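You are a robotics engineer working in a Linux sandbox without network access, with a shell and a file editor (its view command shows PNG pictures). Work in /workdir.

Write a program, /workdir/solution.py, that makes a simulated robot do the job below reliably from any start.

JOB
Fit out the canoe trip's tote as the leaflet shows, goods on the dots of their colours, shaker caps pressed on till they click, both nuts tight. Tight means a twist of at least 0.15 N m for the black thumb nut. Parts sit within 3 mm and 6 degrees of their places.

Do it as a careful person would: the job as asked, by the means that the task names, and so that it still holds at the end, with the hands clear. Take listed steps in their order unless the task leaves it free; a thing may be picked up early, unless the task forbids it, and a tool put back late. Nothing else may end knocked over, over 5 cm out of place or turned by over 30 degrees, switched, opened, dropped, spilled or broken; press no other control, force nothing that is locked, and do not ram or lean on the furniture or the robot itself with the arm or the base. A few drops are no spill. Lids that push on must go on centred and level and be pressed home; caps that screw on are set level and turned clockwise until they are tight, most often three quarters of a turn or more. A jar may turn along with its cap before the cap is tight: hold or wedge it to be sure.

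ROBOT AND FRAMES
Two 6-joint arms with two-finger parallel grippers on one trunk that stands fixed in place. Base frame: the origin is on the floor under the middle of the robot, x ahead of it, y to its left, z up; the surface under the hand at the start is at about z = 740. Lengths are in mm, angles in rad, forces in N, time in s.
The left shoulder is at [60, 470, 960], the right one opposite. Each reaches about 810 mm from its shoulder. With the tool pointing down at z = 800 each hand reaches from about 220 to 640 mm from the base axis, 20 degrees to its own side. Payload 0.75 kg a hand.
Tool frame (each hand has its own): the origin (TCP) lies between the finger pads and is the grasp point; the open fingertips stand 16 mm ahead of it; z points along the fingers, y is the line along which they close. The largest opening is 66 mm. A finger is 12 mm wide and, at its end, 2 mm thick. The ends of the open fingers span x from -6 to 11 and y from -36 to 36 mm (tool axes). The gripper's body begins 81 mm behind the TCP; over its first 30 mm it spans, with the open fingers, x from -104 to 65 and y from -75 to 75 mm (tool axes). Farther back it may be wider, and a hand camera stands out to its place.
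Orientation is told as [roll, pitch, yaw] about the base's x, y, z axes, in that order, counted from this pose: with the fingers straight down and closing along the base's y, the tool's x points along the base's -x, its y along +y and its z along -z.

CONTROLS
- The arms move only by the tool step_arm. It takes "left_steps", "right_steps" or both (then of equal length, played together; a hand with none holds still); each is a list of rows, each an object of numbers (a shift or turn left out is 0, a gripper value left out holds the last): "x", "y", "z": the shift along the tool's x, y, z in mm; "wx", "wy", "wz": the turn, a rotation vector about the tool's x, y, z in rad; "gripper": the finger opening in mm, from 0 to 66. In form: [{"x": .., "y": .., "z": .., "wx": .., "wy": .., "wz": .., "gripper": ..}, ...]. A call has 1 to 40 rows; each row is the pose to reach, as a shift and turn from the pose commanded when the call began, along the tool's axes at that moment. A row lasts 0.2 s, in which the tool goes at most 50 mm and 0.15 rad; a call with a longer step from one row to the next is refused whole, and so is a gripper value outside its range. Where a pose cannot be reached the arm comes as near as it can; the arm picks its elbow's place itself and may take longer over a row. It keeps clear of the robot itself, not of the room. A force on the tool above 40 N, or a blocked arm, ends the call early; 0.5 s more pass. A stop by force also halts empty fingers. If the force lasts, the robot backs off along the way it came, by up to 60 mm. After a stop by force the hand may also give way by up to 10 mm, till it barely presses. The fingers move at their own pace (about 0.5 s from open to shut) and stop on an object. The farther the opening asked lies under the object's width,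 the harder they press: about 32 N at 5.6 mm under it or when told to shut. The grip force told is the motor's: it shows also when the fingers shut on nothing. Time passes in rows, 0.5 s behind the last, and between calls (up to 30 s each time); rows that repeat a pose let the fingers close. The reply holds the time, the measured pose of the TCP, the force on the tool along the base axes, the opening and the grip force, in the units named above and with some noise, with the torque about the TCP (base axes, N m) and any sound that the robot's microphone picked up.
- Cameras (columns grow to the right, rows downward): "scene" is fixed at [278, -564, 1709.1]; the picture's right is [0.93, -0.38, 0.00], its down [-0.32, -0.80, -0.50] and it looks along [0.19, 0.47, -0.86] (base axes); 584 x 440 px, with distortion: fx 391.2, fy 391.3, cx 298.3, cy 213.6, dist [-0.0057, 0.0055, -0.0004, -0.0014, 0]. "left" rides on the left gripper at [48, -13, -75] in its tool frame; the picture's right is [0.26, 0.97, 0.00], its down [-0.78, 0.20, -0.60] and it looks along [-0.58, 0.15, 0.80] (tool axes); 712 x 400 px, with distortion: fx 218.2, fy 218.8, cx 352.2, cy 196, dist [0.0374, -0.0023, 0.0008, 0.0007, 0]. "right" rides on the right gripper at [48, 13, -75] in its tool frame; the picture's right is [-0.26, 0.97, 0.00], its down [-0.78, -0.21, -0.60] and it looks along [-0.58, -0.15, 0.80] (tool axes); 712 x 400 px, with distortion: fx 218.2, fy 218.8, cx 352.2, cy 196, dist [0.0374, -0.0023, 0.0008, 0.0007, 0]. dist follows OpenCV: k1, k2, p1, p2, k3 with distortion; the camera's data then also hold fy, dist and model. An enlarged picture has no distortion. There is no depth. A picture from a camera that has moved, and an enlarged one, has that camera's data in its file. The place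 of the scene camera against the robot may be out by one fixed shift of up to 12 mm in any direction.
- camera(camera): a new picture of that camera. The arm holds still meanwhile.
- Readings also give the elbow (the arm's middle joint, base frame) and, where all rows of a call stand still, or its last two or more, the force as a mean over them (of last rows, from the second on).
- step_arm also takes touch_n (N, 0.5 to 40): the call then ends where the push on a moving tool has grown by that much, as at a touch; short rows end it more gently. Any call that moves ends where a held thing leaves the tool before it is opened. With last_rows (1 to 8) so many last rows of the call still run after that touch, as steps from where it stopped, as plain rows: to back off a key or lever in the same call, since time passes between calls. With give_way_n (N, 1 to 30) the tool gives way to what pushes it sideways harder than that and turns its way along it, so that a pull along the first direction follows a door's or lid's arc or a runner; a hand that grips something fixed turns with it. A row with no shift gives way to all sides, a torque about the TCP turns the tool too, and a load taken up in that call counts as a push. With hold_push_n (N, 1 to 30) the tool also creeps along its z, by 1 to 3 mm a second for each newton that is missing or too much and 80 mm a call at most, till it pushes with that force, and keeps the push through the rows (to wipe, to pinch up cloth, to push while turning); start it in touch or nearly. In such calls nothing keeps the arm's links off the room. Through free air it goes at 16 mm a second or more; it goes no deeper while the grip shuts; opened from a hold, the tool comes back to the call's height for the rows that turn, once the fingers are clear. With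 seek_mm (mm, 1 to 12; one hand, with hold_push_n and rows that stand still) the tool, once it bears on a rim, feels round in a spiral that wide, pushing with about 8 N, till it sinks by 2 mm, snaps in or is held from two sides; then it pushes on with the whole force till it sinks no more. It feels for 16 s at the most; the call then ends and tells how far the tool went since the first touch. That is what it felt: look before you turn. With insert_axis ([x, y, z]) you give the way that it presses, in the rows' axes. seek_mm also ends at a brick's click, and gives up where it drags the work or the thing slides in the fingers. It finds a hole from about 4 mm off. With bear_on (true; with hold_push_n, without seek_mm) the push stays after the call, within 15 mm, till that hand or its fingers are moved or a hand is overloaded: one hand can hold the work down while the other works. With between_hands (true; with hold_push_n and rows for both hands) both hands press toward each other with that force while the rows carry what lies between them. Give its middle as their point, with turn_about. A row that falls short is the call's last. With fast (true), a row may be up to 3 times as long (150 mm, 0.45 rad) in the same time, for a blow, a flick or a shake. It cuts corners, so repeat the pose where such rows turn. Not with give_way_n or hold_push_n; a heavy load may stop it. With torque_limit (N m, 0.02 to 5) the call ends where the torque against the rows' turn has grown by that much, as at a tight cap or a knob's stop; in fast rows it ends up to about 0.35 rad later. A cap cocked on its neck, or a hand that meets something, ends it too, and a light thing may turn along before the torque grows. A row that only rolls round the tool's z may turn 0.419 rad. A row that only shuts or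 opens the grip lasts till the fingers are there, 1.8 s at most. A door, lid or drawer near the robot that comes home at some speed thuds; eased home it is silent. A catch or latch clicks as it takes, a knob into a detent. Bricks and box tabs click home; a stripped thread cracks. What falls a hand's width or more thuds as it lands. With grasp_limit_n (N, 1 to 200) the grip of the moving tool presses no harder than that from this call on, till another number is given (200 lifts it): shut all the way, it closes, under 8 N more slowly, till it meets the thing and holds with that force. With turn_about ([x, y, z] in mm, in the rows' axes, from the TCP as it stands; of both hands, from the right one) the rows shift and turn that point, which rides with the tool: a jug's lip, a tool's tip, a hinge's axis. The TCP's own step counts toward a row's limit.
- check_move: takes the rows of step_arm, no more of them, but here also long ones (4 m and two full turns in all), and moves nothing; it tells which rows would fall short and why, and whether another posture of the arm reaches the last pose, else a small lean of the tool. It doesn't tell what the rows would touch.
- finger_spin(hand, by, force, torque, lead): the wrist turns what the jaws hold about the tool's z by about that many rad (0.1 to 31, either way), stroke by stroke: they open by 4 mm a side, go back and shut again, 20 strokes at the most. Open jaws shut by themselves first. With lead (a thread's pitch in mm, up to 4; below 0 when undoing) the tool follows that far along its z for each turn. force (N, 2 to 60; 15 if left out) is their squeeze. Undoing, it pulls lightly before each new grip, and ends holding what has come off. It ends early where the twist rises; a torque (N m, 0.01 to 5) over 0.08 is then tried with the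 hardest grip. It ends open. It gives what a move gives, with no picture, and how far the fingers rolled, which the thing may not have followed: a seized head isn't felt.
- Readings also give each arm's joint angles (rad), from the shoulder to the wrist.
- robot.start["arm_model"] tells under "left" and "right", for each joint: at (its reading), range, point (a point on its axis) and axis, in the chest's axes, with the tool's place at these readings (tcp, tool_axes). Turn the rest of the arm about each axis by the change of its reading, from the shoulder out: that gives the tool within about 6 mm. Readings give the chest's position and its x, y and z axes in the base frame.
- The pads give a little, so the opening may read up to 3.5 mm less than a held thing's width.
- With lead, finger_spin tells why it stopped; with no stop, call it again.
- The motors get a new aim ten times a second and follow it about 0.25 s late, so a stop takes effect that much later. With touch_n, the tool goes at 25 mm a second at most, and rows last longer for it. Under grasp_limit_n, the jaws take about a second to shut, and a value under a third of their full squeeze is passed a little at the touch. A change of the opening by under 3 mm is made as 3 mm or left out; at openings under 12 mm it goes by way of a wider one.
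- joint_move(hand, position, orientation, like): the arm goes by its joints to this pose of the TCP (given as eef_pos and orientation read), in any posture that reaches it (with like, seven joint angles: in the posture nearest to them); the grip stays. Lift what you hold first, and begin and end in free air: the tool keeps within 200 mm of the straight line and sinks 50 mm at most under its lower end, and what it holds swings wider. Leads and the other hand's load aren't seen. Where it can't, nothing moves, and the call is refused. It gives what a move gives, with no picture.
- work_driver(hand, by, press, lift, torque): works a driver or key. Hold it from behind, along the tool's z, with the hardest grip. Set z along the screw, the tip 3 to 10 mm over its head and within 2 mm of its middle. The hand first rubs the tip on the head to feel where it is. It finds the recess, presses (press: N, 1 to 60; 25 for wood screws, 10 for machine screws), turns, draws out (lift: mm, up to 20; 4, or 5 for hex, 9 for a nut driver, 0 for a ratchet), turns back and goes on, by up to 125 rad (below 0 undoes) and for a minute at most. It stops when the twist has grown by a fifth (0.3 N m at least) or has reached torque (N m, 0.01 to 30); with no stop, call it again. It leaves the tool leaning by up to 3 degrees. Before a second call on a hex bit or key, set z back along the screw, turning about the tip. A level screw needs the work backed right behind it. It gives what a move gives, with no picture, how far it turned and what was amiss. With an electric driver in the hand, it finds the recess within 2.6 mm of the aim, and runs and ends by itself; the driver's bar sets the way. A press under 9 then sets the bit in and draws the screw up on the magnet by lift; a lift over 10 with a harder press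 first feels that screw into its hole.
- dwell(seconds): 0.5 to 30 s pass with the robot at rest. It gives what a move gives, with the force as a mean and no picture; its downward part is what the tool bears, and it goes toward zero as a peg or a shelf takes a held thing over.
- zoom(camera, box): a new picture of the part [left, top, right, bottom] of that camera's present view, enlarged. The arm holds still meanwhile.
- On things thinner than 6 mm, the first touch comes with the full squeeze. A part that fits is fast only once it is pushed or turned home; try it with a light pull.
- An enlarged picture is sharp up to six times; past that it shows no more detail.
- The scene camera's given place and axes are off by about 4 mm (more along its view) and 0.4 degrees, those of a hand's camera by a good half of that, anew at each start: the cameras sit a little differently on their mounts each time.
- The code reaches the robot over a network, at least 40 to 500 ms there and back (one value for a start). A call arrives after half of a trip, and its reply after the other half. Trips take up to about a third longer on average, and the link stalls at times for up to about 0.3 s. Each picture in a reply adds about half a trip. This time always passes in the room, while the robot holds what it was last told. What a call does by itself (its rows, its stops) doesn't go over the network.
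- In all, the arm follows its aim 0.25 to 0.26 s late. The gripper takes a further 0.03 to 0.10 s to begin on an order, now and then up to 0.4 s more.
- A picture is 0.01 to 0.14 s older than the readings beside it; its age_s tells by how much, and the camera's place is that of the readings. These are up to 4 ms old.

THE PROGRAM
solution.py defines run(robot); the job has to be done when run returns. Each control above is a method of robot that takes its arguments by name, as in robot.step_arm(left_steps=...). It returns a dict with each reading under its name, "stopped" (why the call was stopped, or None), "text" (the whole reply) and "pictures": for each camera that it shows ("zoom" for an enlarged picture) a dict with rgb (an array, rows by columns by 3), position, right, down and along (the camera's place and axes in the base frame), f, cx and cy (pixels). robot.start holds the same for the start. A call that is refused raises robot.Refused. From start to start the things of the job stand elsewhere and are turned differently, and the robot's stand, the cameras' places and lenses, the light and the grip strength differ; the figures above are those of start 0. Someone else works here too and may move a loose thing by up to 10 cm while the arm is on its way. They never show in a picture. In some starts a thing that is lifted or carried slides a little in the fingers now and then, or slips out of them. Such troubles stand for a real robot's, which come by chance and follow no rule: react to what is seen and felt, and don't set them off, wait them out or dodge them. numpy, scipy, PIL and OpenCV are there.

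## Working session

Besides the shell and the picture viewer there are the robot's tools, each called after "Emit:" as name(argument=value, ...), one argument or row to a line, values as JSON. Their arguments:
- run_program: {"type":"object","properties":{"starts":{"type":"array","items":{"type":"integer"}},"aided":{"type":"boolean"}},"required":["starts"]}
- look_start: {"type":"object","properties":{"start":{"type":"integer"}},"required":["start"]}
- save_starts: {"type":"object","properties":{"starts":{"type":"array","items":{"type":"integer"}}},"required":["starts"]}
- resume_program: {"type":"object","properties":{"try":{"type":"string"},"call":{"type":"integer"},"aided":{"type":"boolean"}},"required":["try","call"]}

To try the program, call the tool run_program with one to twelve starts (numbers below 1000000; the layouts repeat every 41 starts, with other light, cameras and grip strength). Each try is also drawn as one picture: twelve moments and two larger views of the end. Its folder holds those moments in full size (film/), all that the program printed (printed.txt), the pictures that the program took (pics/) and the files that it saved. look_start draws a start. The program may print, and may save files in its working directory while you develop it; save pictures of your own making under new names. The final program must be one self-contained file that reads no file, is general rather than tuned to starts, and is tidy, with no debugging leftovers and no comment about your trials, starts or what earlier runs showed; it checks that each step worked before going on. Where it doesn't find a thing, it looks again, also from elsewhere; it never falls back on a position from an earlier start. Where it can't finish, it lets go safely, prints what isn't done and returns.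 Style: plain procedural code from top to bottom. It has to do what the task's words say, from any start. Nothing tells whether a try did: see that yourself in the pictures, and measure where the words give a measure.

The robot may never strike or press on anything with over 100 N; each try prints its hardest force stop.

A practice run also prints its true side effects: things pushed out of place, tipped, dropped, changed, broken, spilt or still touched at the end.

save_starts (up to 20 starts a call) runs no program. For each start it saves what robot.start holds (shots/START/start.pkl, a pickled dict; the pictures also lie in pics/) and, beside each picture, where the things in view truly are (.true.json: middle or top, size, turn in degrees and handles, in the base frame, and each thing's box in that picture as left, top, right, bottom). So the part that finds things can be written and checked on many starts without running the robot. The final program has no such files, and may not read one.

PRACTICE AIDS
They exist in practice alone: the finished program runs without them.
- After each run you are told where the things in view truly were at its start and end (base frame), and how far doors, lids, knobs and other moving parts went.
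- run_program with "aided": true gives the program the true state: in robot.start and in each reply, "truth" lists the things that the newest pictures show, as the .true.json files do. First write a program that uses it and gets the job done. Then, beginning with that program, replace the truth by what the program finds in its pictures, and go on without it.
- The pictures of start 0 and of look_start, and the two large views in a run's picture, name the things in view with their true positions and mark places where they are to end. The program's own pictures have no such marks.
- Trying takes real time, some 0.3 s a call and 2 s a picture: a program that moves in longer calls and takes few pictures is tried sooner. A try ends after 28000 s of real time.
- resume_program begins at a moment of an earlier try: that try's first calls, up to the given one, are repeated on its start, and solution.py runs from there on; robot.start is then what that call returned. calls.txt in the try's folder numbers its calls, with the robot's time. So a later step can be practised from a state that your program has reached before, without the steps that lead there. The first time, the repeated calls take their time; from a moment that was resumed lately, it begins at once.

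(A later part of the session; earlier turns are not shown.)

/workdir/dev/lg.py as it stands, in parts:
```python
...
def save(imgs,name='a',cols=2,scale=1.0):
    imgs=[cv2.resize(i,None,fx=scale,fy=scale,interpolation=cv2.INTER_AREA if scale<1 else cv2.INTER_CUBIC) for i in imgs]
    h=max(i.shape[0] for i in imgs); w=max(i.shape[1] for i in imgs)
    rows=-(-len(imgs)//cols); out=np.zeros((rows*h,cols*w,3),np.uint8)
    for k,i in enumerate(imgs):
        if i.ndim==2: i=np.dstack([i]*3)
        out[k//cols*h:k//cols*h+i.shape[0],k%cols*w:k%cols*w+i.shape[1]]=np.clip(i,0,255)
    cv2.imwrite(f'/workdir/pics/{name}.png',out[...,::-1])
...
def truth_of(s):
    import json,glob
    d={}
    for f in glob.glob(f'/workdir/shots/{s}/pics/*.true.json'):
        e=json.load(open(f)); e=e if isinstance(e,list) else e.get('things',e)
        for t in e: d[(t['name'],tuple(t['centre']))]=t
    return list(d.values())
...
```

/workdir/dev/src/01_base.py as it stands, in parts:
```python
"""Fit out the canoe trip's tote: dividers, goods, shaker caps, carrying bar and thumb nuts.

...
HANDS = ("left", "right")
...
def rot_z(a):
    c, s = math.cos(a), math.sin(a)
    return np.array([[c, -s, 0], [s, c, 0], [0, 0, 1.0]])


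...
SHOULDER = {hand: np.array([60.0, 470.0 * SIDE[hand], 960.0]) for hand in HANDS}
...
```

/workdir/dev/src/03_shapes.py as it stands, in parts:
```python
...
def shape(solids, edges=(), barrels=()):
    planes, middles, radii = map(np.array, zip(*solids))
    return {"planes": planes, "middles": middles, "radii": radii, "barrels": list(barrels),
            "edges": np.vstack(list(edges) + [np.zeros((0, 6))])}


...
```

```bash
cd /workdir/dev; cat src/03_shapes.py src/04_vision.py
```

```text
# ---------------------------------------------------------------- shapes
# A shape holds convex solids (as planes), points on its sharp edges with their directions, and barrels:
# round parts (one end, its radius, the other end, its radius) whose outline depends on the view.

PLANES = 20
FLOOR = 9.0
WALL = 52.0
POST = 151.0
STUD = 176.0
STUD_X = 146.5
PITCH = 66.0
DOT_RADIUS = 16.75
RACK_ROWS = (0.0, 40.0, 80.0, 120.0)
GOODS = {
    "oil flask": ("flask", -1.5, 0.5, (0.09, 0.08, -0.56)),
    "syrup flask": ("flask", -0.5, 0.5, (0.01, -0.41, -0.69)),
    "soap flask": ("flask", 0.5, 0.5, (-0.90, -0.32, 0.37)),
    "match tin": ("tin", 1.5, 0.5, (-0.28, -0.10, 0.23)),
    "salt shaker": ("shaker", -1.5, -0.5, (0.32, 0.49, 0.74)),
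    "pepper shaker": ("shaker", -0.5, -0.5, (-0.87, -0.71, -0.40)),
    "cinnamon shaker": ("shaker", 0.5, -0.5, (-0.23, -0.51, -0.54)),
    "chili shaker": ("shaker", 1.5, -0.5, (-0.01, -0.83, -0.67)),
}
DOTS = np.array([(column * PITCH, row * PITCH, FLOOR) for _, column, row, _ in GOODS.values()])
DOT_TINTS = np.array([tint for *_, tint in GOODS.values()])


def hull(corners):
    corners = np.asarray(corners, float)
    planes = ConvexHull(corners).equations
    planes = planes[np.unique(np.round(planes * (200, 200, 200, 5)), axis=0, return_index=True)[1]]
    assert len(planes) <= PLANES, len(planes)  #DBG
    middle = (corners.min(0) + corners.max(0)) / 2
    return np.resize(planes, (PLANES, 4)), middle, np.linalg.norm(corners - middle, axis=1).max()


def block(xs, ys, zs):
    return hull([(x, y, z) for x in xs for y in ys for z in zs])


def drum(x, y, z0, r0, z1, r1):
    turns = np.arange(16) * math.pi / 8
    return hull([(x + r * math.cos(a), y + r * math.sin(a), z) for z, r in ((z0, r0), (z1, r1)) for a in turns])


def edge(*corners):
    rows = []
    for a, b in zip(np.array(corners, float), np.array(corners[1:], float)):
        length = np.linalg.norm(b - a)
        count = max(1, round(length))
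        rows += [np.concatenate([a + (b - a) * (i + 0.5) / count, (b - a) / length]) for i in range(count)]
    return np.array(rows)


def ring(x, y, z, radius):
    a = np.linspace(0, 2 * math.pi, max(12, round(2 * math.pi * radius)), endpoint=False)
    return np.column_stack([x + radius * np.cos(a), y + radius * np.sin(a), 0 * a + z, -np.sin(a), np.cos(a), 0 * a])


def shape(solids, edges=(), barrels=()):
    planes, middles, radii = map(np.array, zip(*solids))
    return {"planes": planes, "middles": middles, "radii": radii, "barrels": list(barrels),
            "edges": np.vstack(list(edges) + [np.zeros((0, 6))])}


def tote_shape():
    solids = [block((-139.5, 139.5), (-73.5, 73.5), (0, FLOOR))]
    edges = [ring(x, y, z + 0.2, DOT_RADIUS) for x, y, z in DOTS] + [edge((-129.5, -68.5, WALL), (129.5, -68.5, WALL))]
    barrels = []
    for s in (-1, 1):
        solids += [block((-139.5, 139.5), (63.5 * s, 73.5 * s), (0, WALL)), block((129.5 * s, 139.5 * s), (-73.5, 73.5), (0, WALL)),
                   hull([(s * STUD_X + u * a, v * b, z) for u in (-1, 1) for v in (-1, 1) for a, b in ((7, 11.8), (5.8, 13))
                         for z in (4, POST)]), drum(s * STUD_X, 0, POST, 3, STUD, 3)]
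        barrels += [((s * STUD_X, 0, POST + 2), 2.9, (s * STUD_X, 0, STUD - 2), 2.9)]
        barrels += [((s * STUD_X + u, v, WALL + 10), 2, (s * STUD_X + u, v, POST - 4), 2) for u in (-5, 5) for v in (-11, 11)]
        edges += [edge((-139, 73.5 * s, WALL), (139, 73.5 * s, WALL))]
        for x in (-PITCH, 0, PITCH):
            for u in (-1, 1):
                edges += [edge((x + 4.3 * u, 63.5 * s, WALL), (x + 4.3 * u, 68.5 * s, WALL)),
                          edge((x + 2.9 * u, 63.5 * s, FLOOR + 10), (x + 2.9 * u, 63.5 * s, WALL - 4))]
        for a, b in ((-129.5, -70.3), (-61.7, -4.3), (4.3, 61.7), (70.3, 129.5)):
            edges += [edge((a, 63.5 * s, WALL), (b, 63.5 * s, WALL))]
        for v in (-1, 1):
            edges += [edge((129.5 * s, 63.5 * v, WALL), (129.5 * s, 4.3 * v, WALL), (134.5 * s, 4.3 * v, WALL)),
                      edge((139.5 * s, 73 * v, WALL), (139.5 * s, 15 * v, WALL)),
                      edge((129.5 * s, 2.9 * v, FLOOR + 10), (129.5 * s, 2.9 * v, WALL - 4))]
    return shape(solids, edges, barrels)


def turned_shape(profile, rings):
    """A round thing, from the (height, radius) corners of its profile and those that show as rings."""
    parts = [(z0, r0, z1, r1) for (z0, r0), (z1, r1) in zip(profile, profile[1:]) if z1 > z0]
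    return shape([drum(0, 0, *part) for part in parts], [ring(0, 0, z, r) for z, r in rings],
                 [((0, 0, z0), r0, (0, 0, z1), r1) for z0, r0, z1, r1 in parts if z1 - z0 > 8])


def divider_shape(half, slots, mouth):
    """A divider whose slots open toward its top (mouth 1) or its foot (mouth -1)."""
    open_z, root_z, shut_z = 30 + 29.8 * mouth, 30 - 0.5 * mouth, 30 - 29.8 * mouth
    ends = [-half] + [x + d for x in slots for d in (-2.9, 2.9)] + [half]
    solids = [block((-half, half), (-2.5, 2.5), (shut_z, root_z))]
    solids += [block(span, (-2.5, 2.5), (shut_z, open_z)) for span in zip(ends[::2], ends[1::2])]
    edges = [edge((x, -2.5, 59.8), (x, 2.5, 59.8)) for x in (-half, half)]
    for y in (-2.5, 2.5):
        edges += [edge((-half + 2, y, shut_z), (half - 2, y, shut_z))]
        edges += [edge((a + 2, y, open_z), (b - 2, y, open_z)) for a, b in zip(ends[::2], ends[1::2])]
        edges += [edge((x, y, 2), (x, y, 59.8)) for x in (-half, half)]
        edges += [edge((x, y, root_z), (x, y, open_z - 2 * mouth)) for x in ends[1:-1]]
    return shape(solids, edges)


def bar_shape():
    solids = [hull([(x, s * y, 8 + t * z) for x in (-136, 136) for s in (-1, 1) for t in (-1, 1) for y, z in ((11.2, 5), (9.2, 7))])]
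    barrels = [((-130, y, z), 3, (130, y, z), 3) for y in (-8.2, 8.2) for z in (4, 12)]
    edges = []
    for x in (-STUD_X, STUD_X):
        solids.append(drum(x, 0, 0, 13, 16, 13))
        barrels.append(((x, 0, 0), 12.9, (x, 0, 16), 12.9))
        edges += [ring(x, 0, 0, 12.9), ring(x, 0, 16, 12.9)] + [ring(x, 0, 16, 3.67)] * 2
    return shape(solids, edges, barrels)


def finger_shape(s):
    rows = ((16.5, -2, 8.5, 0, 2), (-35, -21, 23, 4.5, 24.5), (-50, -27, 30, 6.5, 27), (-72, -25, 25, 7.5, 28))
    return shape([hull([(x, s * y, z) for z, x0, x1, y0, y1 in rows for x in (x0, x1) for y in (y0, y1)])])


SHAPES = {
    "table": shape([block((0, 690), (-650, 650), (-40, 0))], [edge((350, 650, 0), (0, 650, 0), (0, -650, 0), (350, -650, 0))]),
    "leaflet": shape([hull([(x, y, z) for y in (-212, 212) for x, z in ((0, 0), (152, 263), (200, 0))])],
                     [edge((0, -212, 0), (0, 212, 0)), edge((48.5, -202, 84), (48.5, 202, 84))]),
    "tote": tote_shape(),
    "long divider": divider_shape(133.8, (-PITCH, 0, PITCH), 1),
    "short divider": divider_shape(67.9, (0,), -1),
    "rack": shape([block((-76, 76), (-24, 144), (0, 8))]
                  + [block((28 * s, 52 * s), (y + 3.3 * t, y + 8.3 * t), (0, 22))
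                     for s in (-1, 1) for t in (-1, 1) for y in RACK_ROWS]),
    "bar": bar_shape(),
    "shaker": turned_shape([(0, 23.9), (73.8, 23.9), (73.8, 18), (84, 18)], [(0, 23.9), (73.8, 23.9), (73.8, 18), (84, 18)]),
    "flask": turned_shape([(0, 24.3), (88, 24.3), (100, 13.3), (114, 13.2)], [(0, 24.3), (88, 24.3), (100, 13.3), (114, 13.2)]),
    "tin": turned_shape([(0, 23.3), (84, 23.3), (84, 23.5), (93.5, 23.5), (95, 22)], [(0, 23.3), (84, 23.5), (95, 22)]),
    "cap": turned_shape([(0, 23.8), (10, 23.8), (10, 22.9), (14, 22.9)], [(0, 23.8), (14, 22.9)]),
    "nut": turned_shape([(0, 13.7), (12, 13.6)], [(0, 13.7), (12, 13.5), (12, 3.37), (12, 3.37)]),
    "finger+": finger_shape(1),
    "finger-": finger_shape(-1),
}


def fingers(T, width):
    return [{"kind": "finger+", "pose": T @ pose((0, width / 2, 0))}, {"kind": "finger-", "pose": T @ pose((0, -width / 2, 0))}]


def solids_of(things, grow=0.0):
    """The planes, middles and radii of all solids of these things, in the base frame."""
    planes, middles, radii = [np.zeros((0, PLANES, 4))], [np.zeros((0, 3))], [np.zeros(0)]
    for thing in things:
        form = SHAPES[thing["kind"]]
        planes.append(form["planes"] @ inverse(thing["pose"]) - (0, 0, 0, grow))
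        middles.append(apply(thing["pose"], form["middles"]))
        radii.append(form["radii"] + 2 * abs(grow))
    return np.concatenate(planes), np.concatenate(middles), np.concatenate(radii)


def hidden(points, eye, solids):
    """Which of the points have one of the solids between them and the eye."""
    planes, middles, radii = solids
    rays = points - eye
    length = np.linalg.norm(rays, axis=1, keepdims=True)
    along = np.clip((rays / length) @ (middles - eye).T, 0, length)
    point, solid = np.nonzero(((middles - eye) ** 2).sum(1) - along * (2 * (rays / length) @ (middles - eye).T - along) < radii ** 2)
    near = np.einsum("nkj,nj->nk", planes[solid, :, :3], points[point]) + planes[solid, :, 3]
    far = (planes[..., :3] @ eye + planes[..., 3])[solid]
    cut = near / np.where(near == far, 1e-9, near - far)
    enter = np.where(near > 0, np.where(far > 0, 2.0, cut), 0.0).max(1, initial=0)
    leave = np.where((near <= 0) & (far > 0), cut, 1.0).min(1, initial=1)
    result = np.zeros(len(points), bool)
    result[point[enter < leave]] = True
    return result


# ---------------------------------------------------------------- pictures and edge fits

WIDE = {"f": 218.2, "cx": 352.2, "cy": 196.0, "size": (712, 400)}
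LEVEL = np.array([1.0, 1.0, 0.0, 0.0, 0.0, 1.0])
SPREAD = np.random.default_rng(0).random(20000)


def project(view, points):
    seen = apply(inverse(view["pose"]), points)
    depth = np.maximum(seen[..., 2:], 1e-3)
    return view["f"] * seen[..., :2] / depth + (view["cx"], view["cy"])


def in_frame(view, pixels, margin=3):
    return ((pixels >= margin) & (pixels <= np.array(view["size"]) - 1 - margin)).all(-1)


def wide_view(hand, T):
    return dict(WIDE, pose=T @ true_mount(hand))


def snap(hand, points=None, margin=8):
    """An enlarged picture from a hand's camera, of its whole view or of the part that holds the points."""
    arm = ARMS[hand]
    box = np.array([0, 0, *WIDE["size"]], float)
    if points is not None:
        view = wide_view(hand, tool(hand))
        pixels = np.clip(project(view, points), 0, WIDE["size"])
        middle, half = (pixels.max(0) + pixels.min(0)) / 2, (pixels.max(0) - pixels.min(0)) / 2 + margin
        half = min(356.0, max(half[0], half[1] * 1.78, 60.0)) * np.array([1, 1 / 1.78])
        middle = np.clip(middle, half, WIDE["size"] - half)
        box = np.concatenate([middle - half, middle + half])
    picture = note(STATE["robot"].zoom(camera=hand, box=[round(v) for v in box]))["pictures"]["zoom"]
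    axes = Rotation.from_matrix(np.array([picture["right"], picture["down"], picture["along"]]).T).as_matrix()
    read = pose(picture["position"], axes) @ inverse(MOUNT[hand])
    arm["looks"] += 1
    bias = np.concatenate([read[:3, 3] - arm["read"][:3, 3], turn_of(read @ inverse(arm["read"]))])
    arm["bias"] += (bias - arm["bias"]) / min(arm["looks"], 8)
    q = backward(hand, read)
    rgb = np.asarray(picture["rgb"], np.uint8)
    view = {"hand": hand, "q": q, "tool": true_tool(hand, q), "width": arm["width"], "rgb": rgb, "size": rgb.shape[1::-1],
            "f": picture["f"], "cx": picture["cx"], "cy": picture["cy"]}
    view["pose"] = view["tool"] @ true_mount(hand)
    view["hands"] = fingers(view["tool"], arm["width"]) + fingers(tool(OTHER[hand]), ARMS[OTHER[hand]]["width"])
    view['call'] = STATE['calls']; LOG.append(('view', {k: (cv2.imencode('.jpg', v, [1, 97])[1] if k == 'rgb' else v) for k, v in view.items()}, [dict(t) for t in THINGS], STATE.get('truth'), {h: ARMS[h]['trim'].copy() for h in HANDS}))  #DBG
    return view


def toned(view):
    """The picture with its dark parts lifted and its grain smoothed."""
    if "toned" not in view:
        view["toned"] = cv2.GaussianBlur(np.sqrt(view["rgb"].astype(np.float32) * 255), (0, 0), 0.8)
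    return view["toned"]


def sampled(image, pixels, outside=None):
    border = {"borderMode": cv2.BORDER_REPLICATE} if outside is None else {"borderValue": (outside,) * 3}
    return cv2.remap(image, pixels.astype(np.float32), None, cv2.INTER_LINEAR, **border)


def covered(view, points):
    """Which of the points lie behind the robot's fingers."""
    return hidden(points, view["pose"][:3, 3], solids_of(view["hands"], 0.8))


def outline(view, thing, others):
    """The visible edge points of a thing: their places, their pixels and the edges' normals in the picture."""
    form, eye = SHAPES[thing["kind"]], view["pose"][:3, 3]
    rows = [form["edges"]]
    near = apply(inverse(thing["pose"]), eye)
    for a, ra, b, rb in form["barrels"]:
        axis = np.subtract(b, a)
        share = (near - a) @ axis / (axis @ axis)
        aside = near - a - share * axis
        reach, radius = np.linalg.norm(aside), ra + (rb - ra) * share
        if abs(radius) < reach:
            for s in (-1, 1):
                out = rot_about(axis / np.linalg.norm(axis) * s * math.acos(radius / reach)) @ aside / reach
                rows.append(edge(a + ra * out, b + rb * out))
    rows = np.vstack(rows)
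    points = apply(thing["pose"], rows[:, :3])
    pixels = project(view, points)
    along = project(view, points + rows[:, 3:] @ thing["pose"][:3, :3].T) - pixels
    length = np.linalg.norm(along, axis=1)
    keep = np.flatnonzero(in_frame(view, pixels) & (length > 4 * SPREAD[:len(rows)]))
    keep = keep[~hidden(points[keep], eye, solids_of([thing], -0.4))]
    keep = keep[~hidden(points[keep], eye, solids_of([t for t in others if t is not thing], -0.3))]
    keep = keep[~covered(view, points[keep])]
    along = along[keep] / length[keep, None]
    return points[keep], pixels[keep], np.column_stack([along[:, 1], -along[:, 0]])


def edge_profiles(view, pixels, normals, reach):
    """The colour contrast across each edge point, in half-pixel steps from -reach to reach."""
    steps = np.arange(-2 * reach - 2, 2 * reach + 3) / 2
    across = pixels[:, None] + steps[:, None] * normals[:, None]
    along = np.column_stack([-normals[:, 1], normals[:, 0]])[:, None]
    colours = sum(sampled(toned(view), across + k * along) for k in (-1.5, 0.0, 1.5)) / 3
    contrast = np.linalg.norm(colours[:, 4:] - colours[:, :-4], axis=2)
    return np.where(in_frame(view, across[:, 2:-2], 1), contrast, 0)


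def edge_rates(view, points, normals):
    """How far each edge moves across itself in the picture for a shift of its point, in pixels per mm."""
    seen = apply(inverse(view["pose"]), points)
    rates = np.column_stack([normals, -(normals * seen[:, :2]).sum(1) / seen[:, 2]]) * view["f"] / seen[:, 2:]
    return rates @ view["pose"][:3, :3].T


def loose(item, shift, turn=0.0, about=None):
    """A thing or view whose pose a fit may change, by about that many mm and degrees along the axes of about."""
    sigma = np.concatenate([np.broadcast_to(shift, 3), np.radians(np.broadcast_to(turn, 3))])
    return {"item": item, "first": item["pose"], "about": item["pose"] if about is None else about,
            "sigma": np.maximum(sigma, (1e-3, 1e-3, 1e-3, 1e-6, 1e-6, 1e-6))}


def gather(views, things, free, reach):
    """Edge profiles of the things in the views, with how each answers to the free poses (in sigmas)."""
    profiles, slopes, owners = [], [], []
    others = THINGS + [t for t in things if not any(t is known for known in THINGS)]
    for view in views:
        for index, thing in enumerate(things):
            points, pixels, normals = outline(view, thing, others)
            if not len(points):
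                continue
            rates = edge_rates(view, points, normals)
            slope = np.zeros((len(points), 6 * len(free)))
            for k, entry in enumerate(free):
                way = 1 if entry["item"] is thing or entry["item"] is thing.get("on") else -1 if entry["item"] is view else 0
                if way:
                    local = rates @ entry["about"][:3, :3]
                    arms = apply(inverse(entry["about"]), points)
                    slope[:, 6 * k:6 * k + 6] = way * np.hstack([local, np.cross(arms, local)]) * entry["sigma"]
            profiles.append(edge_profiles(view, pixels, normals, reach))
            slopes.append(slope)
            owners.append(np.full(len(points), index))
    if not profiles:
        return np.zeros((0, 4 * reach + 1)), np.zeros((0, 6 * len(free))), np.zeros(0, int)
    return np.vstack(profiles), np.vstack(slopes), np.concatenate(owners)


def edge_peaks(profiles):
    """Where each profile has its peaks, as a strength from 0 to 1, and the peaks' places to a part of a step."""
    left, middle, right = profiles[:, :-2], profiles[:, 1:-1], profiles[:, 2:]
    peak = (middle > left) & (middle >= right) & (middle > 3.0)
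    fine = np.where(peak, 0.5 * (left - right) / np.minimum(left - 2 * middle + right, -1e-6), 0)
    places = (np.arange(middle.shape[1]) - middle.shape[1] // 2 + fine) / 2
    return np.where(peak, middle ** 2 / (middle ** 2 + 10.0 ** 2), 0), places


def best_guess(strength, slopes, state, rng):
    """Search all free poses at once for the shift that puts most edges on peaks."""
    pick = rng.permutation(len(slopes))[:500]
    strength, slopes = strength[pick].astype(np.float32), slopes[pick]
    worth = max(10.0, len(pick) / 6)
    rows, middle = np.arange(len(pick)), strength.shape[1] // 2
    guesses, spread = np.zeros((1, len(state))), 1.0
    for blur, count, keep in ((6.0, 3000, 30), (4.0, 1500, 15), (2.5, 900, 6), (2.0, 500, 1)):
        table = cv2.sepFilter2D(strength, -1, np.exp(-0.5 * (np.arange(-18, 19) / blur) ** 2), np.ones(1), borderType=cv2.BORDER_CONSTANT)
        table = np.minimum(table, 1.0)
        table[:, [0, -1]] = table.mean()
        scale = np.minimum(spread, blur / (1e-6 + np.sqrt((slopes ** 2).mean(0)))) if spread < 1 else 1.0
        trials = np.vstack([guesses, guesses[rng.integers(len(guesses), size=count)] + scale * rng.normal(size=(count, len(state)))])
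        places = np.clip(np.rint(2 * trials @ slopes.T).astype(int) + middle, 0, 2 * middle)
        score = table[rows, places].mean(1) * worth - 0.5 * ((trials + state) ** 2).sum(1) / 2
        guesses, spread = trials[np.argsort(-score)[:keep]], spread * 0.4
    return guesses[0]


def fit(views, things, free, reach=12, search=True):
    """Change the free poses so that the things' edges lie on those in the pictures.

    Returns for each thing the share of its visible edge points that found an edge and their number, and leaves
    in each free entry how sure its pose now is (spread, in mm and rad) and what the pictures told of it (weight).
    """
    rng = np.random.default_rng(1)
    state = np.zeros(6 * len(free))
    riders = [(t, inverse(t["on"]["pose"]) @ t["pose"]) for t in THINGS if any(t.get("on") is e["item"] for e in free)]
    for width in ([reach] if search else []) + [4, 2, 1]:
        first = search and width == reach
        profiles, slopes, owners = gather(views, things, free, reach if first else 2 * width + 1)
        if len(profiles) < 6:
            for entry in free:
                entry.update(spread=entry["sigma"], weight=np.zeros((6, 6)))
            return [(0.0, 0)] * len(things)
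        strength, places = edge_peaks(profiles)
        change = best_guess(strength, slopes, state, rng) if first else np.zeros(len(state))
        for _ in range(4):
            off = places - (slopes @ change)[:, None]
            merit = strength / (1 + (off / (2.0 if first else max(0.7, 0.6 * width))) ** 2) ** 2
            best = np.arange(len(merit)), merit.argmax(1)
            weights = merit[best]
            told = slopes.T @ (slopes * weights[:, None])
            change = np.linalg.solve(told + np.eye(len(state)), slopes.T @ (weights * places[best]) - state)
        state += change
        for k, entry in enumerate(free):
            move = entry["about"] @ twisted(state[6 * k:6 * k + 6] * entry["sigma"]) @ inverse(entry["about"])
            entry["item"]["pose"] = move @ entry["first"]
        for rider, seat in riders:
            rider["pose"] = rider["on"]["pose"] @ seat
    spread = np.sqrt(np.diag(np.linalg.inv(told + np.eye(len(state)))))
    for k, entry in enumerate(free):
        part = slice(6 * k, 6 * k + 6)
        entry.update(spread=spread[part] * entry["sigma"], weight=told[part, part] / np.outer(entry["sigma"], entry["sigma"]))
    found = np.where(np.abs(off[best]) < 1.3, strength[best], 0)
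    return [(found[owners == i].mean() if (owners == i).any() else 0.0, int((owners == i).sum())) for i in range(len(things))]


def plan_view(view, z, corner, size, cell):
    """The picture laid onto the level plane at height z, and where in it that plane is in sight of the camera."""
    x, y = np.meshgrid(corner[0] + cell * np.arange(size[0]), corner[1] + cell * np.arange(size[1]))
    pixels = project(view, np.dstack([x, y, 0 * x + z]))
    if "clear" not in view:
        u, v = np.meshgrid(np.arange(0, view["size"][0] + 4, 4.0), np.arange(0, view["size"][1] + 4, 4.0))
        rays = np.column_stack([(u.ravel() - view["cx"]) / view["f"], (v.ravel() - view["cy"]) / view["f"], np.ones(u.size)])
        view["clear"] = (~covered(view, apply(view["pose"], 130 * rays))).reshape(u.shape).astype(np.float32)
    seen = (sampled(view["clear"], pixels / 4, 0) > 0.99) & in_frame(view, pixels, 1)
    return sampled(toned(view), pixels), seen
```

```bash
cd /workdir/dev; cat src/05_calib.py src/06_survey.py; cat lg.py ulib.py sv1.py u4.py
```

```text
# ---------------------------------------------------------------- finding the tote and calibrating the arms

TRIM_SIGMA = np.concatenate([np.radians([3, 2, 2, 6, 3, 3]), [2, 2, 2], np.radians([0.25] * 3),
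                             np.radians([1e-3, 0.04, 0.08, 0.2, 0.2, 1e-3]), np.radians([0.1, 0.25, 0.1, 0.1, 0.1, 0.03]),
                             [3, 3, 1.5], np.radians([0.3, 0.3, 1e-3])])


def disc(inner, outer, cell):
    steps = cell * np.arange(-int(outer / cell), int(outer / cell) + 1)
    radius = np.hypot(*np.meshgrid(steps, steps))
    kernel = ((radius >= inner) & (radius <= outer)).astype(np.float32)
    return kernel / kernel.sum()


def find_dots(view, around, radius, yaws):
    """Look for the pattern of coloured dots; returns which dots were seen, and their places on the tote's floor."""
    cell, pad = 2.0, 60
    size = int(2 * radius / cell) + 2 * pad
    corner = np.array(around[:2]) - cell * size / 2
    image, seen = plan_view(view, TABLE + FLOOR, corner, (size, size), cell)
    image = np.log(image ** 2 / 255 + 12)
    inside, outside = (cv2.filter2D(image, -1, disc(a, b, cell)) for a, b in ((0, 11), (21, 27)))
    uneven = np.sqrt(np.maximum(0, cv2.filter2D(image ** 2, -1, disc(0, 13, cell)) - cv2.filter2D(image, -1, disc(0, 13, cell)) ** 2).sum(2))
    tint, whole = inside - outside, cv2.filter2D(seen.astype(np.float32), -1, disc(0, 22, cell)) > 0.97
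    likeness = []
    for wanted in DOT_TINTS:
        size_of, share = np.linalg.norm(wanted), tint @ wanted / (wanted @ wanted)
        astray = np.linalg.norm(tint - share[..., None] * wanted, axis=2) / size_of
        likeness.append((whole * np.exp(-(astray / 0.4) ** 2 - (np.log(np.maximum(share, 1e-3)) / 0.6) ** 2
                                        - (uneven / (0.3 * size_of)) ** 2)).astype(np.float32))
    near = [cv2.dilate(like, np.ones((7, 7))) for like in likeness]
    best = (0.0,)
    for yaw in yaws:
        for scale in (0.93, 1.0, 1.07):
            steps = np.rint(scale * DOTS @ rot_z(yaw).T / cell).astype(int)[:, :2]
            total = sum(like[pad + j:size - pad + j, pad + i:size - pad + i] for like, (i, j) in zip(near, steps))
            row, column = np.unravel_index(total.argmax(), total.shape)
            best = max(best, (total[row, column], steps + (pad + column, pad + row)), key=lambda entry: entry[0])
    which, places = [], []
    for index, (i, j) in enumerate(best[1] if best[0] > 2 else ()):
        patch = likeness[index][j - 5:j + 6, i - 5:i + 6]
        if patch.size == 121 and patch.max() > 0.25:
            weights = np.maximum(patch - 0.6 * patch.max(), 0)
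            middle = np.array([weights.sum(0), weights.sum(1)]) @ np.arange(-5, 6) / weights.sum()
            which.append(index)
            places.append([*(corner + cell * (middle + (i, j))), TABLE + FLOOR])
    dbg('    dots', best[0], which)  #DBG
    return which, np.array(places)


def laid_on(model, places):
    """The level pose that lays the model points on the places."""
    a, b = model - model.mean(0), places - places.mean(0)
    yaw = math.atan2((a[:, 0] * b[:, 1] - a[:, 1] * b[:, 0]).sum(), (a[:, :2] * b[:, :2]).sum())
    return flat(*(places.mean(0) - rot_z(yaw) @ model.mean(0))[:2], yaw)


def sight_of_tote(view, around, radius, yaws, doubt):
    """Where the camera stands in the tote's frame, from the dots and then the edges; None if it isn't plain to see."""
    which, places = find_dots(view, around, radius, yaws)
    if len(which) < 5:
        return None
    tote = {"kind": "tote", "pose": laid_on(DOTS[which], places)}
    pixels, dots, first = project(view, places), apply(tote["pose"], DOTS[which]), view["pose"]
    scale = np.array([40, 40, 10, 0.1, 0.1, 0.1]) * doubt
    frame = pose(first[:3, 3])

    def misfit(x):
        trial = dict(view, pose=frame @ twisted(x * scale) @ inverse(frame) @ first)
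        return np.concatenate([(project(trial, dots) - pixels).ravel() / (view["f"] / 250), x])

    view = dict(view, pose=frame @ twisted(least_squares(misfit, np.zeros(6), loss="soft_l1").x * scale) @ inverse(frame) @ first)
    for shift, turn in ((2.0, 2.0), (1.0, 0.5)):
        entry = loose(tote, shift, turn)
        (share, count), = fit([view], [tote], [entry], reach=12)
    dbg('    sight', share, count, entry['spread'][:3], np.degrees(entry['spread'][3:]))  #DBG
    if share < 0.45 or count < 150:
        return None
    return {"hand": view["hand"], "q": view["q"], "tote": inverse(view["pose"]) @ tote["pose"], "weight": entry["weight"]}


def calibrate(sights):
    """Fit both arms' errors and the tote's place to all sights of the tote; returns the tote's pose."""
    def camera(sight, trim):
        return true_tool(sight["hand"], sight["q"], trim) @ true_mount(sight["hand"], trim)

    roots = []
    for sight in sights:
        spread = np.linalg.inv(sight["weight"] + 1e-6 * np.eye(6)) + np.diag([0.2, 0.2, 0.2, 6e-4, 6e-4, 6e-4]) ** 2
        roots.append(np.linalg.cholesky(np.linalg.inv(spread)).T)

    def misfits(x):
        trims = {"left": x[3:33] * TRIM_SIGMA, "right": x[33:] * TRIM_SIGMA}
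        seat = inverse(flat(*x[:3]))
        return [root @ twist_of(seat @ camera(sight, trims[sight["hand"]]) @ sight["tote"]) for sight, root in zip(sights, roots)]

    seen = camera(sights[0], ARMS[sights[0]["hand"]]["trim"]) @ sights[0]["tote"]
    first = np.concatenate([seen[:2, 3], [yaw_of(seen)]] + [ARMS[hand]["trim"] / TRIM_SIGMA for hand in HANDS])
    x = least_squares(lambda x: np.concatenate(misfits(x) + [x[3:]]), first, loss="soft_l1", f_scale=3.0, x_scale="jac", max_nfev=25).x
    for hand, trim in zip(HANDS, x[3:].reshape(2, -1) * TRIM_SIGMA):
        ARMS[hand].update(trim=trim, stand=true_stand(hand, trim))
    dbg('  calib', len(sights), x[:2], math.degrees(x[2]), np.array([np.linalg.norm(m) for m in misfits(x)]).round(1))  #DBG
    return flat(*x[:3])


def lookout(hand, point, eye, yaw):
    """The tool pose whose camera stands at eye and has the point in the clear part of its picture."""
    sight = (np.asarray(point, float) - eye) / np.linalg.norm(np.asarray(point, float) - eye)
    axes = pointing_down(yaw)
    clear = axes @ np.array([-math.sin(0.17), 0.0, math.cos(0.17)])
    turn = np.cross(clear, sight)
    axes = rot_about(turn / (np.linalg.norm(turn) + 1e-9) * math.acos(min(1.0, clear @ sight))) @ axes
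    return pose(eye - axes @ MOUNT[hand][:3, 3], axes)


def calibration_stands(hand, tote, count):
    """Joint angles that differ as much as they can and from which the hand sees the dots."""
    rng = np.random.default_rng(2)
    dots, stands = apply(tote["pose"], DOTS), []
    for _ in range(2500):
        eye = apply(tote["pose"], (rng.uniform(-330, 330), rng.uniform(-190, 190), rng.uniform(290, 430)))
        T = lookout(hand, dots.mean(0) + rng.normal(size=3) * (40, 40, 0), eye, rng.uniform(-math.pi, math.pi))
        q = joints_for(hand, T, 0.15)
        if q is None or T[2, 3] < TABLE + STUD + 65 or T[0, 3] > tote["pose"][0, 3] + 60 or T[2, 2] > -0.7:
            continue
        view = wide_view(hand, T)
        rim = np.vstack([dots + 20 * heading(a) for a in (0, 1.57, 3.14, 4.71)])
        seen = in_frame(view, project(view, rim), 15) & ~hidden(rim, eye, solids_of(fingers(T, OPEN) + [tote], -0.3))
        if seen.reshape(4, 8).all(0).sum() >= 7:
            stands.append(q)
        if len(stands) > 90:
            break
    chosen = [ARMS[hand]["q"]]
    for _ in range(min(count, len(stands))):
        chosen.append(max(stands, key=lambda q: min(np.linalg.norm((q - c) * (2, 2, 1.2, 2, 1.5, 0.5)) for c in chosen)))
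    return sorted(chosen[1:], key=lambda q: q[5] * np.sign(-ARMS[hand]["q"][5] + 1e-6))


def park(hand):
    """Draw the hand back to its own side, high above everything."""
    sweep(hand, [joints_for(hand, pose((290, 430 * SIDE[hand], 1090), pointing_down(0.0)))], 40.0)


def find_tote_and_calibrate():
    sights, tote = [], None
    for hand in HANDS:
        park(hand)
    for hand in HANDS:
        for x, y, yaw in ((470, 30, 0.0), (560, 30, 0.0), (400, 30, 0.0), (480, 30, 3.0), (480, 150, 0.0), (480, -100, 0.0)):
            if tote is not None:
                x, y = (np.array((x, y)) - (470, 30)) / 2 + tote["pose"][:2, 3]
            eye = np.array([min(x - 110, 400), y * 0.6 + 130 * SIDE[hand], 1130])
            q = joints_for(hand, lookout(hand, (x, y, TABLE), eye, -yaw * SIDE[hand]))
            if q is None:
                continue
            sweep(hand, [q], 40.0)
            view = snap(hand, [(x + a, y + b, TABLE) for a in (-150, 150) for b in (-230, 230)])
            sight = sight_of_tote(view, (x, y), 220, np.radians(np.arange(0, 360, 4)), 1.0)
            if sight:
                break
        else:
            raise Trouble("the tote isn't to be found")
        sights.append(sight)
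        tote = {"kind": "tote", "name": "tote", "pose": calibrate(sights)}
        for number, q in enumerate(calibration_stands(hand, tote, STATE.get('ncal', 9))):
            sweep(hand, [q], 40.0)
            view = snap(hand, apply(tote["pose"], [(a, b, c) for a in (-140, 140) for b in (-74, 74) for c in (0, WALL)]))
            sight = sight_of_tote(view, tote["pose"][:3, 3], 50, yaw_of(tote["pose"]) + np.radians([-8, -4, 0, 4, 8]), 0.5)
            if sight:
                sights.append(sight)
                if number < 2:
                    tote["pose"] = calibrate(sights)
        tote["pose"] = calibrate(sights)
        park(hand)
    LOG.append(('sights', sights))  #DBG
    THINGS.append(tote)
    return tote


# ---------------------------------------------------------------- finding the loose things

SURVEY = (((250, 430), (280, 460), 0.0), ((330, 330), (470, 600), 0.9), ((330, 440), (470, 450), 0.0),
          ((410, 400), (690, 430), 0.0), ((370, 470), (480, 240), -1.1), ((390, 200), (700, 130), -0.1),
          ((340, 170), (500, 130), 0.0), ((270, 140), (290, 130), 0.0))


def survey_views():
    """Pictures of the whole table from both hands."""
    views = []
    for hand in HANDS:
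        s = SIDE[hand]
        for (ex, ey), (x, y), yaw in SURVEY:
            T = lookout(hand, (x, s * y, TABLE), np.array([ex, s * ey, 1160.0]), s * yaw)
            q = joints_for(hand, T)
            if q is not None:
                sweep(hand, [q], 40.0)
                views.append(snap(hand, apply(T, [(x, y, 350) for x in (-70, 150) for y in (-300, 300)])))
            else: dbg('survey pose out of reach', hand, ex, ey)  #DBG
        park(hand)
    return views


CELL = 2.0
AREA = ((170.0, -760.0), (350, 760))
PATTERNS = {
    "table": {0: SHAPES["table"]["edges"]},
    "leaflet": {0: edge((0, -212, 0), (0, 212, 0)), 84: edge((48.5, -202, 0), (48.5, 202, 0))},
    "rack": {68: np.vstack([edge((-half, y + d, 0), (half, y + d, 0)) for y, half in zip(RACK_ROWS, (134, 68, 68, 68))
                            for d in (-2.5, 2.5)])},
    "bar": {14: np.vstack([edge((-134, y, 0), (134, y, 0)) for y in (-11, 11)]
                          + [ring(x, 0, 0, r) for x in (-STUD_X, STUD_X) for r in (13, 13, 4, 4)])},
    "nut": {14: np.vstack([ring(0, 0, 0, 13.5), ring(0, 0, 0, 3.5)])},
    "cap": {14: ring(0, 0, 0, 23.2)},
    "shaker": {74: ring(0, 0, 0, 23.9), 84: ring(0, 0, 0, 18)},
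    "flask": {88: ring(0, 0, 0, 24.3), 114: ring(0, 0, 0, 13.2)},
    "tin": {95: ring(0, 0, 0, 22.6)},
}


def edge_map(views, z, area):
    """Where the views agree on an edge in the plane z over the table, as twice its angle in a complex number."""
    total, count = 0, 0.7
    for view in views:
        image, seen = plan_view(view, TABLE + z, *area, CELL)
        slope = (cv2.Sobel(image, -1, 1, 0) + 1j * cv2.Sobel(image, -1, 0, 1)) / 8
        doubled = (slope ** 2).sum(2)
        seen = cv2.erode(seen.astype(np.uint8), np.ones((3, 3)))
        total, count = total + seen * doubled / (np.abs(doubled) + 3.0 ** 2), count + seen
    return (total / count).astype(np.complex64)


def matches(maps, views, area, kind, yaws, count):
    """The best few level poses for a kind of thing, by how well its pattern of edges lies on the maps."""
    best, turn = -1.0, 0.0
    for yaw in yaws:
        score = 0.0
        for z, rows in PATTERNS[kind].items():
            if z not in maps:
                maps[z] = edge_map(views, z, area)
            points, along = rows[:, :3] @ rot_z(yaw).T / CELL, rows[:, 3:] @ rot_z(yaw).T
            half = np.abs(points[:, :2]).max(0).astype(int) + 2
            doubled = -(along[:, 0] + 1j * along[:, 1]) ** 2 / len(rows) / len(PATTERNS[kind])
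            for part in (np.real, np.imag):
                kernel = np.zeros(2 * half[::-1] + 1, np.float32)
                np.add.at(kernel, tuple((np.rint(points[:, :2]).astype(int) + half).T[::-1]), part(doubled))
                score = score + cv2.filter2D(part(maps[z]).copy(), -1, kernel, borderType=cv2.BORDER_CONSTANT)
        best, turn = np.maximum(best, score), np.where(score > best, yaw, turn)
    peaks = np.argwhere(best == cv2.dilate(best, np.ones((15, 15))))
    peaks = peaks[np.argsort(-best[tuple(peaks.T)])[:count]]
    return [(best[j, i], flat(area[0][0] + CELL * i, area[0][1] + CELL * j, turn[j, i])) for j, i in peaks]


def colour_of(thing, views):
    """The colour of a round thing, as the logarithm of its ratio to the table's around it."""
    heights, radius = {"nut": ((12,), 9), "cap": ((14,), 15), "flask": ((25, 45, 93), 24)}.get(thing["kind"], ((15, 30, 42), 23.9))
    turns = np.arange(24) * math.pi / 12
    points = apply(thing["pose"], [(*((20 if z == 93 else radius) * heading(a))[:2], z) for z in heights for a in turns])
    around = apply(thing["pose"], [r * heading(a) for r in (45, 70, 95) for a in turns])
    solids, ratios = solids_of([t for t in THINGS if t is not thing] + [thing], -0.5), []
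    for view in views:
        colours = []
        for places in (points, around):
            pixels = project(view, places)
            keep = in_frame(view, pixels) & ~hidden(places, view["pose"][:3, 3], solids) & ~covered(view, places)
            colours.append(2 * np.log(sampled(toned(view), pixels[keep][None])[0] + 8) if keep.sum() > 5 else None)
        if colours[0] is not None and colours[1] is not None:
            ratios.extend(colours[0] - np.median(colours[1], axis=0))
    return np.median(ratios, axis=0) if ratios else np.full(3, 9.0)


def best_views(thing, views, count):
    return sorted(views, key=lambda view: -len(outline(view, thing, THINGS)[0]))[:count]


"""offline helpers for logs"""
import sys,pickle,os,numpy as np,cv2
sys.path.insert(0,'/workdir')
import solution as S
from solution import *
S.dbg=lambda *a: print(*[np.round(v,2).tolist() if isinstance(v,(np.ndarray,float,np.floating)) else v for v in a])
def load(run):
    L=pickle.load(open(f'/workdir/runs/{run}/log.pkl','rb'))
    V={}
    for e in L:
        if e[0]=='view':
            v=dict(e[1]); v['rgb']=cv2.imdecode(v['rgb'],1); v['things']=e[2]; v['truth']=e[3]; v['trims']=e[4]; V[v['call']]=v
    return L,V
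def use(v):
    for h in HANDS: ARMS[h]={'trim':v['trims'][h],'stand':true_stand(h,v['trims'][h])}
    THINGS[:]=v['things']
def save(imgs,name='a',cols=2,scale=1.0):
    imgs=[cv2.resize(i,None,fx=scale,fy=scale,interpolation=cv2.INTER_AREA if scale<1 else cv2.INTER_CUBIC) for i in imgs]
    h=max(i.shape[0] for i in imgs); w=max(i.shape[1] for i in imgs)
    rows=-(-len(imgs)//cols); out=np.zeros((rows*h,cols*w,3),np.uint8)
    for k,i in enumerate(imgs):
        if i.ndim==2: i=np.dstack([i]*3)
        out[k//cols*h:k//cols*h+i.shape[0],k%cols*w:k%cols*w+i.shape[1]]=np.clip(i,0,255)
    cv2.imwrite(f'/workdir/pics/{name}.png',out[...,::-1])
def lifted(v): return (np.sqrt(v['rgb']/255.)*255).astype(np.uint8)
def overlay(v,things,others=None,lift=False,col=(255,0,255)):
    im=lifted(v) if lift else v['rgb'].copy()
    for t in things:
        _,px,_=outline(v,t,things if others is None else others)
        for p in px: cv2.circle(im,(int(round(p[0]*8)),int(round(p[1]*8))),5,col,-1,cv2.LINE_AA,3)
    cv2.putText(im,str(v['call']),(5,20),0,0.6,(255,255,0),2)
    return im
def rect(v,T,o,a,b,ra,rb,k=4,step=10,lift=True,label=''):
    """image on the plane o + s*a + t*b (frame T); s to the right, t upward"""
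    s,t=np.meshgrid(np.arange(ra[0],ra[1],1/k),np.arange(rb[1],rb[0],-1/k))
    P=np.array(o,float)+s[...,None]*np.array(a,float)+t[...,None]*np.array(b,float)
    im=cv2.remap(lifted(v) if lift else v['rgb'],project(v,apply(T,P)).astype(np.float32),None,cv2.INTER_CUBIC)
    ov=im.copy()
    for x in range(int(np.ceil(ra[0]/step))*step,int(ra[1]),step):
        c=int(round((x-ra[0])*k)); cv2.line(ov,(c,0),(c,im.shape[0]),(0,255,255) if x else (255,0,0),1)
    for y in range(int(np.ceil(rb[0]/step))*step,int(rb[1]),step):
        r=int(round((rb[1]-y)*k)); cv2.line(ov,(0,r),(im.shape[1],r),(0,255,255) if y else (255,0,0),1)
    im=cv2.addWeighted(im,0.7,ov,0.3,0)
    every=step*(1 if step*k>=36 else 2)
    for x in range(int(np.ceil(ra[0]/every))*every,int(ra[1]),every): cv2.putText(im,str(x),(int((x-ra[0])*k)-8,12),0,0.35,(255,255,255),1)
    for y in range(int(np.ceil(rb[0]/every))*every,int(rb[1]),every): cv2.putText(im,str(y),(1,int((rb[1]-y)*k)+4),0,0.35,(255,255,255),1)
    cv2.putText(im,str(v['call'])+label,(30,30),0,0.5,(255,255,0),1)
    return im
def survey_of(run):
    L,V=load(run); vs=[V[c] for c in [e for e in L if e[0]=='survey'][0][1]]; use(vs[-1]); return L,vs
def truth_of(s):
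    import json,glob
    d={}
    for f in glob.glob(f'/workdir/shots/{s}/pics/*.true.json'):
        e=json.load(open(f)); e=e if isinstance(e,list) else e.get('things',e)
        for t in e: d[(t['name'],tuple(t['centre']))]=t
    return list(d.values())
def mosaic(vs,z=740,cell=2.5):
    corner=(150,-750); size=(int(800/cell),int(1500/cell))
    st=[]
    for v in vs:
        im,seen=plan_view(v,z,corner,size,cell); im[~seen]=np.nan; st.append(im)
    st=np.array(st); m=np.nan_to_num(np.nanmedian(st,0)); n=(~np.isnan(st[...,0])).sum(0)
    return m.transpose(1,0,2)[::-1,::-1].copy(),n.T[::-1,::-1]


def restore(robot, path):
    wake(robot)
    arms, things = pickle.load(open(path, 'rb'))[:2]
    for h in HANDS:
        for k in ('trim', 'stand', 'bias', 'looks', 'held'): ARMS[h][k] = arms[h][k]
    THINGS[:] = things
    note(robot.start)
    for h in HANDS: restart(h)


def look_from(hand, point, dist, az, el, half, roll=0.0, top=1000):
    point = np.array(point, float)
    eye = point + dist * (-math.cos(el) * heading(az) + math.sin(el) * UP)
    T = lookout(hand, point, eye, az + roll)
    q = joints_for(hand, T)
    if q is None:
        dbg('no reach', hand, point, az, el); return
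    up = joints_for(hand, shifted(T, (0, 0, max(0, top - T[2, 3]))))
    cur = aimed(hand)
    up0 = joints_for(hand, shifted(cur, (0, 0, max(0, top - cur[2, 3]))), -0.1)
    sweep(hand, [u for u in (up0, up, q) if u is not None], 40.0)
    v = snap(hand, None if half is None else [point + np.array(half) * np.array((a, b, c)) for a in (-1, 1) for b in (-1, 1) for c in (-1, 1)], 0)
    dbg('view', v['call'], hand, point, az, el)
    return v
from lg import *
import time
for s in map(int,sys.argv[1:]):
    L,vs=survey_of(f'014_start{s}'); tr=truth_of(s); maps={}
    t0=time.time(); print('start',s)
    for kind,yaws,n in (('table',np.radians(np.arange(-2,2.1,0.25)),2),('leaflet',np.radians(np.arange(-20,21,1)),2),('rack',np.radians(np.arange(-6,6.1,1)),2),('bar',np.radians(np.arange(0,180,1.5)),2),('nut',[0],5),('cap',[0],7),('shaker',[0],7),('flask',[0],6),('tin',[0],4)):
        m=matches(maps,vs,AREA,kind,yaws,n); out=[]
        for sc,T in m:
            near=min(tr,key=lambda t:np.hypot(*(np.array(t['centre'][:2])-T[:2,3]))); d=np.hypot(*(np.array(near['centre'][:2])-T[:2,3]))
            out.append(f"{sc:.2f}:"+(near['name'].split()[0][:4] if d<20 else f"({T[0,3]:.0f},{T[1,3]:.0f})")+(f"/{np.degrees(yaw_of(T)):.1f}" if len(yaws)>1 else ''))
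        print('  ',kind,' '.join(out))
    print('  t',round(time.time()-t0,1))


def run(robot):
    wake(robot)
    try:
        tote = find_tote_and_calibrate()
        LOG[:] = LOG[-3:]
        views = survey_views()
        LOG.append(('survey', [v['call'] for v in views]))
        LOG.append(('scene', robot.zoom(camera='scene', box=[0, 0, 584, 440])['pictures']['zoom']))
        pickle.dump((ARMS, THINGS), open('state.pkl', 'wb'))
    finally:
        pickle.dump(LOG, open('log.pkl', 'wb'))
```

```bash
cd /workdir; ls runs | tail -30; ls shots; nproc; free -g
```

```text
001_start0
003_start0
004_start0
005_start0
005_start8
006_start0
006_start3
007_start11
008_start3
009_start2
010_start1
010_start6
011_start0
012_start0
013_start0
014_start0
014_start1
014_start2
014_start3
014_start4
014_start5
014_start6
014_start7
014_start8
014_start9
0
1
10
11
12
13
14
15
16
17
18
19
2
3
4
5
6
7
8
9
2
               total        used        free      shared  buff/cache   available
Mem:               3           0           3           0           0           3
Swap:              0           0           0
```

View /workdir/start0/pics/000_scene.png

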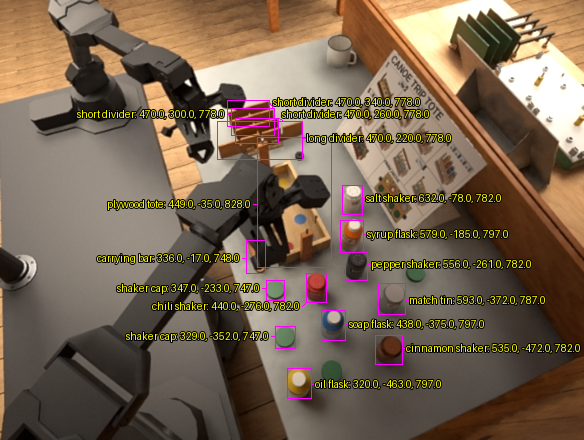

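```bash
cd /workdir/dev; cat > lay.py <<'EOF'
from lg import *
ims=[]
k=0.36
for s in range(20):
    tr=truth_of(s)
    im=np.full((int(720*k),int(1300*k),3),235,np.uint8)
    def P(x,y): return (int((650-y)*k),int((870-x)*k))
    for h in HANDS:
        cv2.circle(im,P(*SHOULDER[h][:2]),int(576*k),(160,160,255),1)
    for t in tr:
        x,y,z=t['centre']; n=t['name']; sz=t.get('size'); yaw=np.radians(t.get('turn',t.get('turn_deg',0)) or 0)
        if s==0: print(t)
        if any(w in n for w in('tote','divider','bar')):
            c=[np.array([x,y,0])+rot_z(yaw)@np.array([a*sz[0]/2,b*sz[1]/2,0]) for a,b in((1,1),(1,-1),(-1,-1),(-1,1))]
            cv2.polylines(im,[np.array([P(*p[:2]) for p in c])],True,(120,70,0),1)
            if 'tote' in n: cv2.circle(im,P(*(np.array([x,y,0])+rot_z(yaw)@np.array([99,33,0]))[:2]),4,(90,90,90),-1)
        else:
            col={'shaker cap':(0,170,0)}.get(n,(220,0,0) if 'shaker' in n else (0,0,220))
            cv2.circle(im,P(x,y),int(24*k),col,-1 if n!='shaker cap' else 2)
    cv2.putText(im,str(s),(5,20),0,0.6,(0,0,0),2); cv2.rectangle(im,(0,0),(im.shape[1]-1,im.shape[0]-1),(0,0,0),1)
    ims.append(im)
save(ims,cols=4)
EOF
python3 -W ignore lay.py | head -5
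```

```text
{'name': 'plywood tote', 'centre': [449.0, -35.0, 828.0], 'size': [307.0, 147.0, 176.0], 'yaw': -88.0, 'tilt': 0, 'foot_top_z': [740.0, 916.0], 'box': [132, 100, 389, 241]}
{'name': 'long divider', 'centre': [470.0, 220.0, 778.0], 'size': [268.0, 5.0, 60.0], 'yaw': 0.0, 'tilt': 0, 'foot_top_z': [748.0, 808.0], 'box': [397, 132, 469, 257]}
{'name': 'short divider', 'centre': [470.0, 260.0, 778.0], 'size': [136.0, 5.0, 60.0], 'yaw': 0.0, 'tilt': 0, 'foot_top_z': [748.0, 808.0], 'box': [424, 170, 462, 229]}
{'name': 'short divider', 'centre': [470.0, 300.0, 778.0], 'size': [136.0, 5.0, 60.0], 'yaw': 0.0, 'tilt': 0, 'foot_top_z': [748.0, 808.0], 'box': [456, 173, 490, 227]}
{'name': 'short divider', 'centre': [470.0, 340.0, 778.0], 'size': [136.0, 5.0, 60.0], 'yaw': 0.0, 'tilt': 0, 'foot_top_z': [748.0, 808.0], 'box': [463, 177, 511, 242]}
```

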